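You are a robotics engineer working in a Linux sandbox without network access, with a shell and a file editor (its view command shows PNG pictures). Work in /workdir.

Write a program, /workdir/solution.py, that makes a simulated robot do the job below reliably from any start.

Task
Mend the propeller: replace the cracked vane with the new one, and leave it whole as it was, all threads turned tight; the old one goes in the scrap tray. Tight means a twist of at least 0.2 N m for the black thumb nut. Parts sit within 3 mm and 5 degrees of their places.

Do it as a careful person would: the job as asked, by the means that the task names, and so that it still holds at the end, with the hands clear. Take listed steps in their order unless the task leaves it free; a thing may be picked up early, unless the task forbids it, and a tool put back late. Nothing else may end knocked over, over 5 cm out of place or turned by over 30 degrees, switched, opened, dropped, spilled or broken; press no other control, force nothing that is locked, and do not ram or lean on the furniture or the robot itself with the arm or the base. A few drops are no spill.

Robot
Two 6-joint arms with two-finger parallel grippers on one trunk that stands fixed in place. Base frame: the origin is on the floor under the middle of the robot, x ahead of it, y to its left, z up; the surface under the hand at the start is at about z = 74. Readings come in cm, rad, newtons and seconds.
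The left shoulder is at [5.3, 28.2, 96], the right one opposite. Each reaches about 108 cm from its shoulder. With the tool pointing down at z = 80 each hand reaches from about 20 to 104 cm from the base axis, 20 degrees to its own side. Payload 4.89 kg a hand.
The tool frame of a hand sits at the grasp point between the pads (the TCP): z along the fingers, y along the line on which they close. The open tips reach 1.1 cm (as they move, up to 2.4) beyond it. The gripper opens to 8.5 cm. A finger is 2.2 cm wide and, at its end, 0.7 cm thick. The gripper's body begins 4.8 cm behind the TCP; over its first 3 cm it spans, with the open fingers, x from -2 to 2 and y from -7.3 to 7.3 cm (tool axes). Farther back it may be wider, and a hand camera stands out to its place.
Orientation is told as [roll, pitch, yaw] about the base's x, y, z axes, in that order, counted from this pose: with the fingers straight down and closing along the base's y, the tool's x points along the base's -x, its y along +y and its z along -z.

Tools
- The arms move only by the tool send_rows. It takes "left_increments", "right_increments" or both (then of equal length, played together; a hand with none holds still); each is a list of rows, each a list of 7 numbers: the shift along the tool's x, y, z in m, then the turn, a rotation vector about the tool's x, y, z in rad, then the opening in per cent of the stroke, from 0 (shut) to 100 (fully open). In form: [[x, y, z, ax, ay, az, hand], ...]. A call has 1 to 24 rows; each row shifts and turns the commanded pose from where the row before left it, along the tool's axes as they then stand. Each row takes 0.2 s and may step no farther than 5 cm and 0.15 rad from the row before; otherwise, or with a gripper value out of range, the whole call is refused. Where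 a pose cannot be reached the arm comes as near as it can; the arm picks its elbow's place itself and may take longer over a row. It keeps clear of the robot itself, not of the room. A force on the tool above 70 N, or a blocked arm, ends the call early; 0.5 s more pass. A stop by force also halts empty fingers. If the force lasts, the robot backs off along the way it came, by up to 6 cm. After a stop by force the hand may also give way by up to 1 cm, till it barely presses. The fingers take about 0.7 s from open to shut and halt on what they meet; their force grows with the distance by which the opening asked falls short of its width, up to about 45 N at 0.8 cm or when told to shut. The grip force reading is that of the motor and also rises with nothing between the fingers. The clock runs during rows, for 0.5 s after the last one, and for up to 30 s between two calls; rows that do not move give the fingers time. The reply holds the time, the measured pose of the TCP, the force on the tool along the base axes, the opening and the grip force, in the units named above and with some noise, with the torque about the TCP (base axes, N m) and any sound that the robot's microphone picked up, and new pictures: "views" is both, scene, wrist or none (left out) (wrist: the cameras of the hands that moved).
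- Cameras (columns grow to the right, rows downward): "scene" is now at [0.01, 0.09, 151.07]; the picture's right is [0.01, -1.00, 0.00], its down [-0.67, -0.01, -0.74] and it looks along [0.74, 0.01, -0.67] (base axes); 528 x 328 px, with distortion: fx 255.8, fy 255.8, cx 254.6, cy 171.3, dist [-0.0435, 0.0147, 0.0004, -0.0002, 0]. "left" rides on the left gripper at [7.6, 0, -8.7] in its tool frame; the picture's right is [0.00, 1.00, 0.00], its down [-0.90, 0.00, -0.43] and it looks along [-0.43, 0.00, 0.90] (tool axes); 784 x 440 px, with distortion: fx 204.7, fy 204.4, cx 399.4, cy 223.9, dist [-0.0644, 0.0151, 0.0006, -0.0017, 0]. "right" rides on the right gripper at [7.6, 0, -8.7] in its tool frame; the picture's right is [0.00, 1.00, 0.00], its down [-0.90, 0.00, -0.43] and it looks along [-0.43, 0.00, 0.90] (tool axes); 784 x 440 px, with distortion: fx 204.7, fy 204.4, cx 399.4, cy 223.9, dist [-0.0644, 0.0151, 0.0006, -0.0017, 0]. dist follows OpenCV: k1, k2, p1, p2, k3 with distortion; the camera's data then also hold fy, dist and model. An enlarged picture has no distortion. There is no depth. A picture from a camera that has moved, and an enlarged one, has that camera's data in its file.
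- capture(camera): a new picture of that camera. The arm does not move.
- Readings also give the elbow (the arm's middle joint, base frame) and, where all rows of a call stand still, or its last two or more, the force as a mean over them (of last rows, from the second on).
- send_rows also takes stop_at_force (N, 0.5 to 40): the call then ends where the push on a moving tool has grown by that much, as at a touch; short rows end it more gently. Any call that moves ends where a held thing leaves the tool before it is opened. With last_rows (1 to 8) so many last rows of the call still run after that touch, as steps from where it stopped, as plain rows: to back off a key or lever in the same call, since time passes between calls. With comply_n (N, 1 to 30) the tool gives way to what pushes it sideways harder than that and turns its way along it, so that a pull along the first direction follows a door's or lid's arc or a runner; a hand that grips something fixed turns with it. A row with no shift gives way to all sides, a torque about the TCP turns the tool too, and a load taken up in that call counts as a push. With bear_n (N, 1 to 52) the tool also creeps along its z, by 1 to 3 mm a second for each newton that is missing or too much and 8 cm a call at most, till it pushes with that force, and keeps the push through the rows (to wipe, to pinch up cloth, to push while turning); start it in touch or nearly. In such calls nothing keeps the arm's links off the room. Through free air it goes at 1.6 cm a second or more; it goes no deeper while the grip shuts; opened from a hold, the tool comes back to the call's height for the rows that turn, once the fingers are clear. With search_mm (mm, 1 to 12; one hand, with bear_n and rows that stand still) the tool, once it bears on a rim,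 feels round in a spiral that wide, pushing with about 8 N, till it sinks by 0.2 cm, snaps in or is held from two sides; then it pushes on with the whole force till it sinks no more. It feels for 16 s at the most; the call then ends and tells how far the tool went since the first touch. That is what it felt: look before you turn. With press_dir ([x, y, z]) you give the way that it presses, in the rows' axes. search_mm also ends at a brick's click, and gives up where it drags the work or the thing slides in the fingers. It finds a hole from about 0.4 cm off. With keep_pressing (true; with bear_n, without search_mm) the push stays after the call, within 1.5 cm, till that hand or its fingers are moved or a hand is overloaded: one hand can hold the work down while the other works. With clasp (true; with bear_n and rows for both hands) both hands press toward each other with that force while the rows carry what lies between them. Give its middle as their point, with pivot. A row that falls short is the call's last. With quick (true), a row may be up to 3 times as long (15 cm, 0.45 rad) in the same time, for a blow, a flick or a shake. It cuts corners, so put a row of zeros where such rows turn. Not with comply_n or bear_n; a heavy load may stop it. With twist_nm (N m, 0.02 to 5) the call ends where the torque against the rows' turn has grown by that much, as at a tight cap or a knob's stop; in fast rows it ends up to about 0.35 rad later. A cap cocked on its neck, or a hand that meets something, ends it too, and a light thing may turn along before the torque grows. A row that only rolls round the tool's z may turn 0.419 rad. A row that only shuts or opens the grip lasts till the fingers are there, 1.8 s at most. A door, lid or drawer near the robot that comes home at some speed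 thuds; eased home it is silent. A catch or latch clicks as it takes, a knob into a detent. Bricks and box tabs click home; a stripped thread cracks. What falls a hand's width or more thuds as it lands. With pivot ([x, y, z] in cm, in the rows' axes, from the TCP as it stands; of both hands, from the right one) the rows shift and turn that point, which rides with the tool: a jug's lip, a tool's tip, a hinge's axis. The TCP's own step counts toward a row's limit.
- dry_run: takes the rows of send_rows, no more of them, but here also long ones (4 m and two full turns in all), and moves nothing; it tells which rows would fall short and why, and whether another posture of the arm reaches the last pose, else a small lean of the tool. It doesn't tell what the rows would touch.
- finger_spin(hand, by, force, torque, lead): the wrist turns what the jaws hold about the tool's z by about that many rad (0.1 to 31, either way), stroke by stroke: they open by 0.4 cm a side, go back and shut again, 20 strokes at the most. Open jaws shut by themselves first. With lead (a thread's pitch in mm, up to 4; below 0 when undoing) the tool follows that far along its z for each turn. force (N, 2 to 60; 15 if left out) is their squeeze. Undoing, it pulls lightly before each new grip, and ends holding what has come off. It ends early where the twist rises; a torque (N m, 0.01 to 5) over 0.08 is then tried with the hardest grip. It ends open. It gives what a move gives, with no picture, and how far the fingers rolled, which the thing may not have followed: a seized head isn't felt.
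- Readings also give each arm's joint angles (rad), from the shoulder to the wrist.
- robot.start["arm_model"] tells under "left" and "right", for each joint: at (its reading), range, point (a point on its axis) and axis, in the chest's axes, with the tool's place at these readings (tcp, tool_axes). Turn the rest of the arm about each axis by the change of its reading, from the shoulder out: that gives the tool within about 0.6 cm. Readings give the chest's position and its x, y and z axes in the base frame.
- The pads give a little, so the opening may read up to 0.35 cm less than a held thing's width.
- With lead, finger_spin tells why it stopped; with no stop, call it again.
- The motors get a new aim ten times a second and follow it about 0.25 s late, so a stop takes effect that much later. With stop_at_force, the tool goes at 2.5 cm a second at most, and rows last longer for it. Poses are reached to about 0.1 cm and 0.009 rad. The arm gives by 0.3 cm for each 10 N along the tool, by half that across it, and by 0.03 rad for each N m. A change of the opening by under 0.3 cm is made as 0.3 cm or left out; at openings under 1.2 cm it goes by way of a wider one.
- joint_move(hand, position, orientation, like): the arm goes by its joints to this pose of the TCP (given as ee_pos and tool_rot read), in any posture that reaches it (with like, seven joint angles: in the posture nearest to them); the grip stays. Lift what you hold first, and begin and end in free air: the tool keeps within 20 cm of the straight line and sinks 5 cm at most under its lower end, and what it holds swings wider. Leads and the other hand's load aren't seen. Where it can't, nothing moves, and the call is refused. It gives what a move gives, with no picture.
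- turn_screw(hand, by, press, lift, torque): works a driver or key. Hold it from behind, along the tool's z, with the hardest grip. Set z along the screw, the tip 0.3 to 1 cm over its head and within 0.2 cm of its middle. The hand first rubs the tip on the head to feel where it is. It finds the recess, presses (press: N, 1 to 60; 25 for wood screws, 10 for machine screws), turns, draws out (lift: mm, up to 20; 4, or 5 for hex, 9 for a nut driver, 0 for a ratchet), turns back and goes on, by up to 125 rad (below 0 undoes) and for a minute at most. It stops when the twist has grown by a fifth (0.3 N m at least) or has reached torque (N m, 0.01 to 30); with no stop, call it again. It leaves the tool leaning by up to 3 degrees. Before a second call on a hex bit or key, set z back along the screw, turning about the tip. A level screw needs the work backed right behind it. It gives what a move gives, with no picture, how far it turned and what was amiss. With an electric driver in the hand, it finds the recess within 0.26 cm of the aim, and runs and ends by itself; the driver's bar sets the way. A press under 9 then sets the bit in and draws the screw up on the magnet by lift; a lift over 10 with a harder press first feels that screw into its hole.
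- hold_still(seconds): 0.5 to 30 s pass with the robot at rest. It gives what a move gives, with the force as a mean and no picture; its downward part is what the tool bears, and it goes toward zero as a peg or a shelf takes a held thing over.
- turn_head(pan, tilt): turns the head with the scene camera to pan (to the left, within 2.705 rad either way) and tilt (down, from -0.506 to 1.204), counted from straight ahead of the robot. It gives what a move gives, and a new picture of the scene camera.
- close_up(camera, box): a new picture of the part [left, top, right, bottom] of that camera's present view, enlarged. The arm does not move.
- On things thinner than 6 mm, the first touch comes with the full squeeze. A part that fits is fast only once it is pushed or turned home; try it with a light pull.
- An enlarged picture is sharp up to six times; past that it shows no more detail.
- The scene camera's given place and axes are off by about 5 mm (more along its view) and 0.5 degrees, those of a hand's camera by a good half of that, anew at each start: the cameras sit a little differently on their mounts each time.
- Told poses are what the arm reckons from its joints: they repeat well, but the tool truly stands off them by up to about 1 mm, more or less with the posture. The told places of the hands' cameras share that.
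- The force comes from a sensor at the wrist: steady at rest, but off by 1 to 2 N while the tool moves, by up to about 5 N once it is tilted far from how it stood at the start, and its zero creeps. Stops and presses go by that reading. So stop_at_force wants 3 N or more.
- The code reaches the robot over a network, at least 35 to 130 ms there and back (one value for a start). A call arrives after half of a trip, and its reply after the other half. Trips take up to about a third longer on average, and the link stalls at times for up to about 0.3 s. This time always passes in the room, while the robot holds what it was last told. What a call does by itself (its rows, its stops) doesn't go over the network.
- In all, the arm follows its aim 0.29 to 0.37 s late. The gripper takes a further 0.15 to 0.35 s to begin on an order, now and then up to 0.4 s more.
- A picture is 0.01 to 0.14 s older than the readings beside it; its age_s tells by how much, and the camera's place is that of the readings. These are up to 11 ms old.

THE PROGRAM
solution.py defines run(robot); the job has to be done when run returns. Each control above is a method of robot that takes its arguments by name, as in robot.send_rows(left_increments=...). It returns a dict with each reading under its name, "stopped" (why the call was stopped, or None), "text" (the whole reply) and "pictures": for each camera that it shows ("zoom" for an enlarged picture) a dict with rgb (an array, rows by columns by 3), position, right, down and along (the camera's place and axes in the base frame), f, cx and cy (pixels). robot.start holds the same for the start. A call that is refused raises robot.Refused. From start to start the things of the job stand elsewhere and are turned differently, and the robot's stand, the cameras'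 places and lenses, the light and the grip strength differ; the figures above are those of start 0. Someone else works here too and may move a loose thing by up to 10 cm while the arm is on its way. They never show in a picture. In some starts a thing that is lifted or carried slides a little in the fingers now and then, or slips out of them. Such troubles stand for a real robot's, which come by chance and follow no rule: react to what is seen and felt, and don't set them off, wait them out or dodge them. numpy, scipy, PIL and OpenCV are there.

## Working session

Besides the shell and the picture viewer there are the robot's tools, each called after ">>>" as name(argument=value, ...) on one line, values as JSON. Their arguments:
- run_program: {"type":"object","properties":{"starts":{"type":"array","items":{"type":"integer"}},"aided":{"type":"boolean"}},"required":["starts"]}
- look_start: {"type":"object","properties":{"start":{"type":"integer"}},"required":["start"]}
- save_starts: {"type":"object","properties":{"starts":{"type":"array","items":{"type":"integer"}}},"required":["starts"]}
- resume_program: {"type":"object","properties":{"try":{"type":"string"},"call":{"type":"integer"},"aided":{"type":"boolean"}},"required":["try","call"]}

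Start 0 reads:
clock: 0.0
left_ee_pos: [66.72, 25.75, 100.86]
left_tool_rot: [0.0, 0.0, 0.0]
left_ft_force: [0.0, 0.0, 0.0]
left_ft_torque: [0.0, 0.0, 0.0]
left_finger_gap: 8.53
left_finger_force: 0.2
left_joint angles: [0.047, 0.332, 0.0, 1.527, 1.859, 1.571, 0.047]
left_elbow: [19.8, 40.7, 136.21]
right_ee_pos: [60.65, -22.5, 108.79]
right_tool_rot: [0.0, -0.002, 0.0]
right_ft_force: [0.0, 0.0, 0.0]
right_ft_torque: [0.0, 0.0, 0.0]
right_finger_gap: 8.53
right_finger_force: 0.0
right_joint angles: [0.11, 0.178, 0.0, 1.517, 1.696, 1.571, 0.11]
right_elbow: [13.38, -40.5, 137.8]
chest position: [0.01, 0.01, 96.0]
chest axes: [[1.0, 0.0, 0.0], [0.0, 1.0, 0.0], [0.0, 0.0, 1.0]]
head pan, tilt: [0.01, 0.737]
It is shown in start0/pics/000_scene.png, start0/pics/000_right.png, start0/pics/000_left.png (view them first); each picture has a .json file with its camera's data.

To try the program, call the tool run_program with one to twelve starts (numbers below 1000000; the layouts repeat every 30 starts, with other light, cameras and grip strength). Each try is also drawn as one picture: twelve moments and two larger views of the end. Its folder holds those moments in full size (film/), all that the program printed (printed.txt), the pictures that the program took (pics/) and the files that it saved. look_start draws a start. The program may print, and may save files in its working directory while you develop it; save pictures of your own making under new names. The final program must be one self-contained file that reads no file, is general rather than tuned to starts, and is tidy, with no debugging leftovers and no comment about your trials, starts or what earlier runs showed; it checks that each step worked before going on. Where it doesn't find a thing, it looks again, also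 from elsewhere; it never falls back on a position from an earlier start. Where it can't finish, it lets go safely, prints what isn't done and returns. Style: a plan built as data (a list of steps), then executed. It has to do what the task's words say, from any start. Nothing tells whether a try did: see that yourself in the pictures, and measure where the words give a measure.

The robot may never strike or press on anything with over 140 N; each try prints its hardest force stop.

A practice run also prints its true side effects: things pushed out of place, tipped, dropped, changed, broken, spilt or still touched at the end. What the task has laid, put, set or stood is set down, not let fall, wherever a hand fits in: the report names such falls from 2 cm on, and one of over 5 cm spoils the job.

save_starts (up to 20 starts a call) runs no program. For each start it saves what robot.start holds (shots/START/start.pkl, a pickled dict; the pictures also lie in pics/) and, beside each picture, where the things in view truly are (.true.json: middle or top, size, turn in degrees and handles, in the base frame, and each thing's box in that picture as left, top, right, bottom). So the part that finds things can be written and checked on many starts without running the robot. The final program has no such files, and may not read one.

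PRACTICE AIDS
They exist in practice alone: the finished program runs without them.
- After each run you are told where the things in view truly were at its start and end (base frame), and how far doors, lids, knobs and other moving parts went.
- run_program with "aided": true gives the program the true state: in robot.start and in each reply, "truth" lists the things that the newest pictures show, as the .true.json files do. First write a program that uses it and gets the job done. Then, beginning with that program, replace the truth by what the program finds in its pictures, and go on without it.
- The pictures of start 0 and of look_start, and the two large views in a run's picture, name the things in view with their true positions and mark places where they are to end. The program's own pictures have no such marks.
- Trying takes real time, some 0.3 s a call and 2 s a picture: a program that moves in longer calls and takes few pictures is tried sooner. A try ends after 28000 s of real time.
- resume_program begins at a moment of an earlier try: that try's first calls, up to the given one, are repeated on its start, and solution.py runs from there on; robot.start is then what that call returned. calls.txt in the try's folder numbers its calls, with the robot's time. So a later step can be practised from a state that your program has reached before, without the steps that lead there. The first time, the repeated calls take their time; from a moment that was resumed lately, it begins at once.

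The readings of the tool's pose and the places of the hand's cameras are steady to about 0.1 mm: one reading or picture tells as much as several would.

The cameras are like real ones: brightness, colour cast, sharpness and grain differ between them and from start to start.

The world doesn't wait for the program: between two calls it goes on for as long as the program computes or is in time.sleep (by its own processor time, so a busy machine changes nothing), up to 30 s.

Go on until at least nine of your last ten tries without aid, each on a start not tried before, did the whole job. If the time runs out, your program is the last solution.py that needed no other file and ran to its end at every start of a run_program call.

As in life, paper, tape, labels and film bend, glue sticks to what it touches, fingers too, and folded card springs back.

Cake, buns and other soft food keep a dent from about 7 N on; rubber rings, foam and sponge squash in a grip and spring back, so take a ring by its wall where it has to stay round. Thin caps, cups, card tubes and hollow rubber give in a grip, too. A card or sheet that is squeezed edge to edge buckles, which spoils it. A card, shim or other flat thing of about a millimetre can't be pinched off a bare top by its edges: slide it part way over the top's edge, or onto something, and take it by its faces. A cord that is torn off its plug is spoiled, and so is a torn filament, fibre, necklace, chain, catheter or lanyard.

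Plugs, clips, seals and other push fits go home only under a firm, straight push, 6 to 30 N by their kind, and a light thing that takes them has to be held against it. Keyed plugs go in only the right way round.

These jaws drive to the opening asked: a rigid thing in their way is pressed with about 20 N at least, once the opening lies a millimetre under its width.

```bash
cd /workdir; ls -laR . | head -50; cat start0/pics/*.json; nproc; free -g; python3 -c "import cv2, numpy, scipy, sys; print(cv2.__version__, numpy.__version__, scipy.__version__, sys.version)"
```

```text
.:
total 16
drwxr-xr-x  4 agent agent 4096 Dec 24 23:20 .
drwxr-xr-x 22 root  root  4096 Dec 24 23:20 ..
drwxr-xr-x  2 agent agent 4096 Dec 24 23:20 pics
drwxr-xr-x  3 agent agent 4096 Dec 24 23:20 start0

./pics:
total 8
drwxr-xr-x 2 agent agent 4096 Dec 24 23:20 .
drwxr-xr-x 4 agent agent 4096 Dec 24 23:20 ..

./start0:
total 12
drwxr-xr-x 3 agent agent 4096 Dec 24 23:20 .
drwxr-xr-x 4 agent agent 4096 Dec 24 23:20 ..
drwxr-xr-x 2 agent agent 4096 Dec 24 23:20 pics

./start0/pics:
total 1112
drwxr-xr-x 2 agent agent   4096 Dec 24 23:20 .
drwxr-xr-x 3 agent agent   4096 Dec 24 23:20 ..
-rw-r--r-- 1 agent agent    272 Jan  1  1970 000_left.json
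-rw-r--r-- 1 agent agent 419075 Jan  1  1970 000_left.png
-rw-r--r-- 1 agent agent    273 Jan  1  1970 000_right.json
-rw-r--r-- 1 agent agent 418908 Jan  1  1970 000_right.png
-rw-r--r-- 1 agent agent    271 Jan  1  1970 000_scene.json
-rw-r--r-- 1 agent agent 270920 Jan  1  1970 000_scene.png
{"position": [59.1, 25.8, 109.55], "right": [-0.0007, 1.0, -0.0007], "down": [0.9029, 0.0009, 0.4299], "along": [0.4299, -0.0004, -0.9029], "f": 204.7, "cx": 399.4, "cy": 223.9, "fy": 204.4, "dist": [-0.0644, 0.0151, 0.0006, -0.0017, 0], "model": "radial", "age_s": 0.027}{"position": [53.0, -22.52, 117.36], "right": [0.0001, 1.0, -0.0006], "down": [0.9023, 0.0002, 0.4312], "along": [0.4312, -0.0005, -0.9023], "f": 204.7, "cx": 399.4, "cy": 223.9, "fy": 204.4, "dist": [-0.0644, 0.0151, 0.0006, -0.0017, 0], "model": "radial", "age_s": 0.021}{"position": [0.01, 0.09, 151.07], "right": [0.0105, -0.9999, 0.0], "down": [-0.6715, -0.007, -0.741], "along": [0.7409, 0.0078, -0.6715], "f": 255.8, "cx": 254.6, "cy": 171.3, "fy": 255.8, "dist": [-0.0435, 0.0147, 0.0004, -0.0002, 0], "model": "radial", "age_s": 0.043}2
               total        used        free      shared  buff/cache   available
Mem:               3           0           3           0           0           3
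Swap:              0           0           0
4.12.0 2.3.5 1.16.1 3.13.15 (main, Aug  5 2026, 12:25:43) [GCC 15.3.0]
```

View /workdir/start0/pics/000_scene.png

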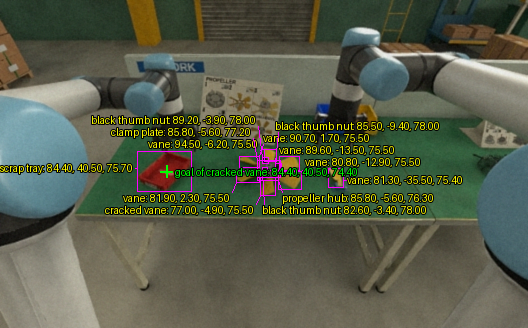

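View /workdir/start0/pics/000_right.png

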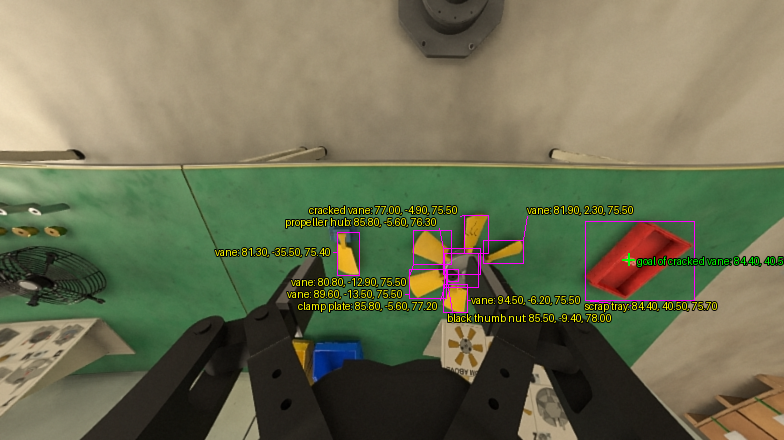

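View /workdir/start0/pics/000_left.png

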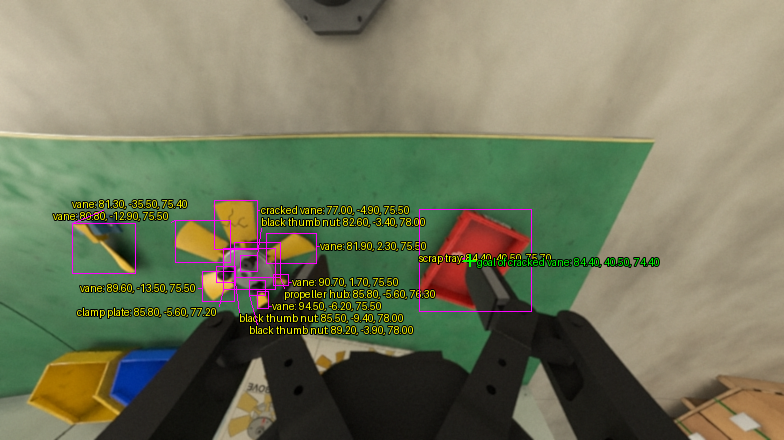

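>>> save_starts(starts=[0,1,2,3,4,5,6,7,8,9,10,11,12,13,14,15,16,17,18,19])

```text
shots/0: start.pkl, pics/000_scene.true.json, pics/000_right.true.json, pics/000_left.true.json
shots/1: start.pkl, pics/000_scene.true.json, pics/000_right.true.json, pics/000_left.true.json
shots/2: start.pkl, pics/000_scene.true.json, pics/000_right.true.json, pics/000_left.true.json
shots/3: start.pkl, pics/000_scene.true.json, pics/000_right.true.json, pics/000_left.true.json
shots/4: start.pkl, pics/000_scene.true.json, pics/000_right.true.json, pics/000_left.true.json
shots/5: start.pkl, pics/000_scene.true.json, pics/000_right.true.json, pics/000_left.true.json
shots/6: start.pkl, pics/000_scene.true.json, pics/000_right.true.json, pics/000_left.true.json
shots/7: start.pkl, pics/000_scene.true.json, pics/000_right.true.json, pics/000_left.true.json
shots/8: start.pkl, pics/000_scene.true.json, pics/000_right.true.json, pics/000_left.true.json
shots/9: start.pkl, pics/000_scene.true.json, pics/000_right.true.json, pics/000_left.true.json
shots/10: start.pkl, pics/000_scene.true.json, pics/000_right.true.json, pics/000_left.true.json
shots/11: start.pkl, pics/000_scene.true.json, pics/000_right.true.json, pics/000_left.true.json
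shots/12: start.pkl, pics/000_scene.true.json, pics/000_right.true.json, pics/000_left.true.json
shots/13: start.pkl, pics/000_scene.true.json, pics/000_right.true.json, pics/000_left.true.json
shots/14: start.pkl, pics/000_scene.true.json, pics/000_right.true.json, pics/000_left.true.json
shots/15: start.pkl, pics/000_scene.true.json, pics/000_right.true.json, pics/000_left.true.json
shots/16: start.pkl, pics/000_scene.true.json, pics/000_right.true.json, pics/000_left.true.json
shots/17: start.pkl, pics/000_scene.true.json, pics/000_right.true.json, pics/000_left.true.json
shots/18: start.pkl, pics/000_scene.true.json, pics/000_right.true.json, pics/000_left.true.json
shots/19: start.pkl, pics/000_scene.true.json, pics/000_right.true.json, pics/000_left.true.json
```

>>> save_starts(starts=[20,21,22,23,24,25,26,27,28,29])

```text
shots/20: start.pkl, pics/000_scene.true.json, pics/000_right.true.json, pics/000_left.true.json
shots/21: start.pkl, pics/000_scene.true.json, pics/000_right.true.json, pics/000_left.true.json
shots/22: start.pkl, pics/000_scene.true.json, pics/000_right.true.json, pics/000_left.true.json
shots/23: start.pkl, pics/000_scene.true.json, pics/000_right.true.json, pics/000_left.true.json
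shots/24: start.pkl, pics/000_scene.true.json, pics/000_right.true.json, pics/000_left.true.json
shots/25: start.pkl, pics/000_scene.true.json, pics/000_right.true.json, pics/000_left.true.json
shots/26: start.pkl, pics/000_scene.true.json, pics/000_right.true.json, pics/000_left.true.json
shots/27: start.pkl, pics/000_scene.true.json, pics/000_right.true.json, pics/000_left.true.json
shots/28: start.pkl, pics/000_scene.true.json, pics/000_right.true.json, pics/000_left.true.json
shots/29: start.pkl, pics/000_scene.true.json, pics/000_right.true.json, pics/000_left.true.json
```

```bash
cd /workdir; ls -R shots/0; cat shots/0/pics/000_scene.true.json; python3 -c "
import pickle
s=pickle.load(open('shots/0/start.pkl','rb'))
for k,v in s.items():
    if k=='pictures':
        for c,p in v.items(): print(c,{a:(b if a!='rgb' else b.shape) for a,b in p.items()})
    else: print(k,':',v)
"
```

```text
shots/0:
pics
start.pkl

shots/0/pics:
000_left.json
000_left.png
000_left.true.json
000_right.json
000_right.png
000_right.true.json
000_scene.json
000_scene.png
000_scene.true.json
{"time_s": 0.0, "things": [{"name": "propeller hub", "centre": [85.8, -5.6, 76.3], "size": [10.4, 10.4, 4.6], "yaw": -124.0, "tilt": 0, "foot_top_z": [74.0, 78.6], "box": [257, 170, 278, 180]}, {"name": "vane", "centre": [80.8, -12.9, 75.5], "size": [12.4, 5.7, 2.6], "yaw": -124.0, "tilt": 0, "foot_top_z": [74.2, 76.8], "box": [278, 171, 301, 189]}, {"name": "vane", "centre": [89.6, -13.5, 75.5], "size": [12.4, 5.7, 2.6], "yaw": -64.0, "tilt": 0, "foot_top_z": [74.2, 76.8], "box": [279, 156, 299, 170]}, {"name": "vane", "centre": [94.5, -6.2, 75.5], "size": [12.4, 5.7, 2.6], "yaw": -4.0, "tilt": 0, "foot_top_z": [74.2, 76.8], "box": [264, 149, 276, 161]}, {"name": "vane", "centre": [90.7, 1.7, 75.5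], "size": [12.4, 5.7, 2.6], "yaw": 56.0, "tilt": 0, "foot_top_z": [74.2, 76.8], "box": [239, 156, 259, 167]}, {"name": "vane", "centre": [81.9, 2.3, 75.5], "size": [12.4, 5.7, 2.6], "yaw": 116.0, "tilt": 0, "foot_top_z": [74.2, 76.8], "box": [236, 171, 259, 182]}, {"name": "vane", "centre": [81.3, -35.5, 75.4], "size": [12.4, 5.7, 2.6], "yaw": 0.0, "tilt": 5, "foot_top_z": [73.5, 77.2], "box": [328, 168, 343, 187]}, {"name": "clamp plate", "centre": [85.8, -5.6, 77.2], "size": [10.4, 10.4, 1.9], "yaw": -124.0, "tilt": 0, "foot_top_z": [76.3, 78.2], "box": [257, 160, 280, 177]}, {"name": "black thumb nut", "centre": [85.5, -9.4, 78.0], "size": [2.4, 2.4, 2.3], "yaw": -124.0, "tilt": 0, "foot_top_z": [76.9, 79.2], "box": [275, 163, 281, 170]}, {"name": "black thumb nut", "centre": [89.2, -3.9, 78.0], "size": [2.4, 2.4, 2.3], "yaw": -124.0, "tilt": 0, "foot_top_z": [76.9, 79.2], "box": [262, 157, 268, 163]}, {"name": "black thumb nut", "centre": [82.6, -3.4, 78.0], "size": [2.4, 2.4, 2.3], "yaw": -124.0, "tilt": 0, "foot_top_z": [76.9, 79.2], "box": [262, 167, 267, 173]}, {"name": "cracked vane", "centre": [77.0, -4.9, 75.5], "size": [12.4, 5.7, 2.6], "yaw": 176.0, "tilt": 0, "foot_top_z": [74.2, 76.8], "box": [260, 177, 275, 195]}, {"name": "scrap tray", "top": [84.4, 40.5, 74.4], "size": [12.0, 18.0], "yaw": -113.0}, {"name": "scrap tray", "centre": [84.4, 40.5, 75.7], "size": [13.0, 19.0, 3.5], "yaw": -113.0, "tilt": 0, "foot_top_z": [74.0, 77.5], "box": [137, 151, 191, 191]}]}stopped : None
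text : clock: 0.0
left_ee_pos: [66.72, 25.75, 100.86]
left_tool_rot: [0.0, 0.0, 0.0]
left_ft_force: [0.0, 0.0, 0.0]
left_ft_torque: [0.0, 0.0, 0.0]
left_finger_gap: 8.53
left_finger_force: 0.2
left_joint angles: [0.047, 0.332, 0.0, 1.527, 1.859, 1.571, 0.047]
left_elbow: [19.8, 40.7, 136.21]
right_ee_pos: [60.65, -22.5, 108.79]
right_tool_rot: [0.0, -0.002, 0.0]
right_ft_force: [0.0, 0.0, 0.0]
right_ft_torque: [0.0, 0.0, 0.0]
right_finger_gap: 8.53
right_finger_force: 0.0
right_joint angles: [0.11, 0.178, 0.0, 1.517, 1.696, 1.571, 0.11]
right_elbow: [13.38, -40.5, 137.8]
chest position: [0.01, 0.01, 96.0]
chest axes: [[1.0, 0.0, 0.0], [0.0, 1.0, 0.0], [0.0, 0.0, 1.0]]
head pan, tilt: [0.01, 0.737]
clock : 0.0
left_ee_pos : [66.72, 25.75, 100.86]
left_tool_rot : [0.0, 0.0, 0.0]
left_ft_force : [0.0, 0.0, 0.0]
left_ft_torque : [0.0, 0.0, 0.0]
left_finger_gap : 8.53
left_finger_force : 0.2
left_joint angles : [0.047, 0.332, 0.0, 1.527, 1.859, 1.571, 0.047]
left_elbow : [19.8, 40.7, 136.21]
right_ee_pos : [60.65, -22.5, 108.79]
right_tool_rot : [0.0, -0.002, 0.0]
right_ft_force : [0.0, 0.0, 0.0]
right_ft_torque : [0.0, 0.0, 0.0]
right_finger_gap : 8.53
right_finger_force : 0.0
right_joint angles : [0.11, 0.178, 0.0, 1.517, 1.696, 1.571, 0.11]
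right_elbow : [13.38, -40.5, 137.8]
chest position : [0.01, 0.01, 96.0]
chest axes : [[1.0, 0.0, 0.0], [0.0, 1.0, 0.0], [0.0, 0.0, 1.0]]
head pan, tilt : [0.01, 0.737]
scene {'position': array([1.0000e-02, 9.0000e-02, 1.5107e+02]), 'right': array([ 0.0105, -0.9999,  0.    ]), 'down': array([-0.6715, -0.007 , -0.741 ]), 'along': array([ 0.7409,  0.0078, -0.6715]), 'f': 255.8, 'cx': 254.6, 'cy': 171.3, 'fy': 255.8, 'dist': array([-0.0435,  0.0147,  0.0004, -0.0002,  0.    ]), 'model': 'radial', 'age_s': 0.043, 'rgb': (328, 528, 3)}
right {'position': array([ 53.  , -22.52, 117.36]), 'right': array([ 1.e-04,  1.e+00, -6.e-04]), 'down': array([9.023e-01, 2.000e-04, 4.312e-01]), 'along': array([ 4.312e-01, -5.000e-04, -9.023e-01]), 'f': 204.7, 'cx': 399.4, 'cy': 223.9, 'fy': 204.4, 'dist': array([-0.0644,  0.0151,  0.0006, -0.0017,  0.    ]), 'model': 'radial', 'age_s': 0.021, 'rgb': (440, 784, 3)}
left {'position': array([ 59.1 ,  25.8 , 109.55]), 'right': array([-7.e-04,  1.e+00, -7.e-04]), 'down': array([9.029e-01, 9.000e-04, 4.299e-01]), 'along': array([ 4.299e-01, -4.000e-04, -9.029e-01]), 'f': 204.7, 'cx': 399.4, 'cy': 223.9, 'fy': 204.4, 'dist': array([-0.0644,  0.0151,  0.0006, -0.0017,  0.    ]), 'model': 'radial', 'age_s': 0.027, 'rgb': (440, 784, 3)}
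arm_model : {'left': {'at': [0.04677, 0.33126, 0.0, 1.52734, 1.85878, 1.5708, 0.0473], 'range': [[-2.96706, 2.96706], [-1.65806, 1.95477], [0.0, 0.0], [0.03491, 2.86234], [-1.15192, 4.76475], [-2.96706, 2.96706], [-3.05433, 3.05433]], 'point': [[6.0, 42.0, 0.0], [5.35, 28.22, 0.0], [5.35, 28.22, 0.0], [19.77, 40.65, 40.19], [57.32, 38.89, 29.07], [56.73, 26.21, 29.07], [66.72, 25.74, 19.07]], 'axis': [[0.0, 0.0, -1.0], [0.0468, 0.9989, 0.0], [0.0, 0.0, 0.0], [0.0468, 0.9989, 0.0], [-0.0468, -0.9989, 0.0], [0.9989, -0.0468, 0.0002], [-0.0002, -0.0001, 1.0]], 'slides': [False, False, False, False, False, False, False], 'tcp': [66.72, 25.74, 4.86], 'tool_axes': [[-1.0, -0.0004, -0.0002], [-0.0004, 1.0, 0.0001], [0.0002, 0.0001, -1.0]]}, 'right': {'at': [0.10961, 0.17785, 0.0, 1.51704, 1.69611, 1.57045, 0.10978], 'range': [[-2.96706, 2.96706], [-1.65806, 1.95477], [0.0, 0.0], [0.03491, 2.86234], [-1.15192, 4.76475], [-2.96706, 2.96706], [-3.05433, 3.05433]], 'point': [[6.0, -42.0, 0.0], [4.49, -28.28, 0.0], [4.49, -28.28, 0.0], [13.4, -40.48, 41.83], [52.06, -36.23, 36.98], [50.68, -23.6, 36.98], [60.63, -22.51, 26.99]], 'axis': [[0.0, 0.0, 1.0], [-0.1093, 0.994, 0.0], [0.0, 0.0, 0.0], [-0.1093, 0.994, 0.0], [0.1093, -0.994, 0.0], [-0.994, -0.1093, -0.0013], [0.0012, 0.0004, -1.0]], 'slides': [False, False, False, False, False, False, False], 'tcp': [60.65, -22.5, 12.79], 'tool_axes': [[-1.0, 0.0002, -0.0012], [0.0002, 1.0, 0.0004], [0.0012, 0.0004, -1.0]]}}
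```

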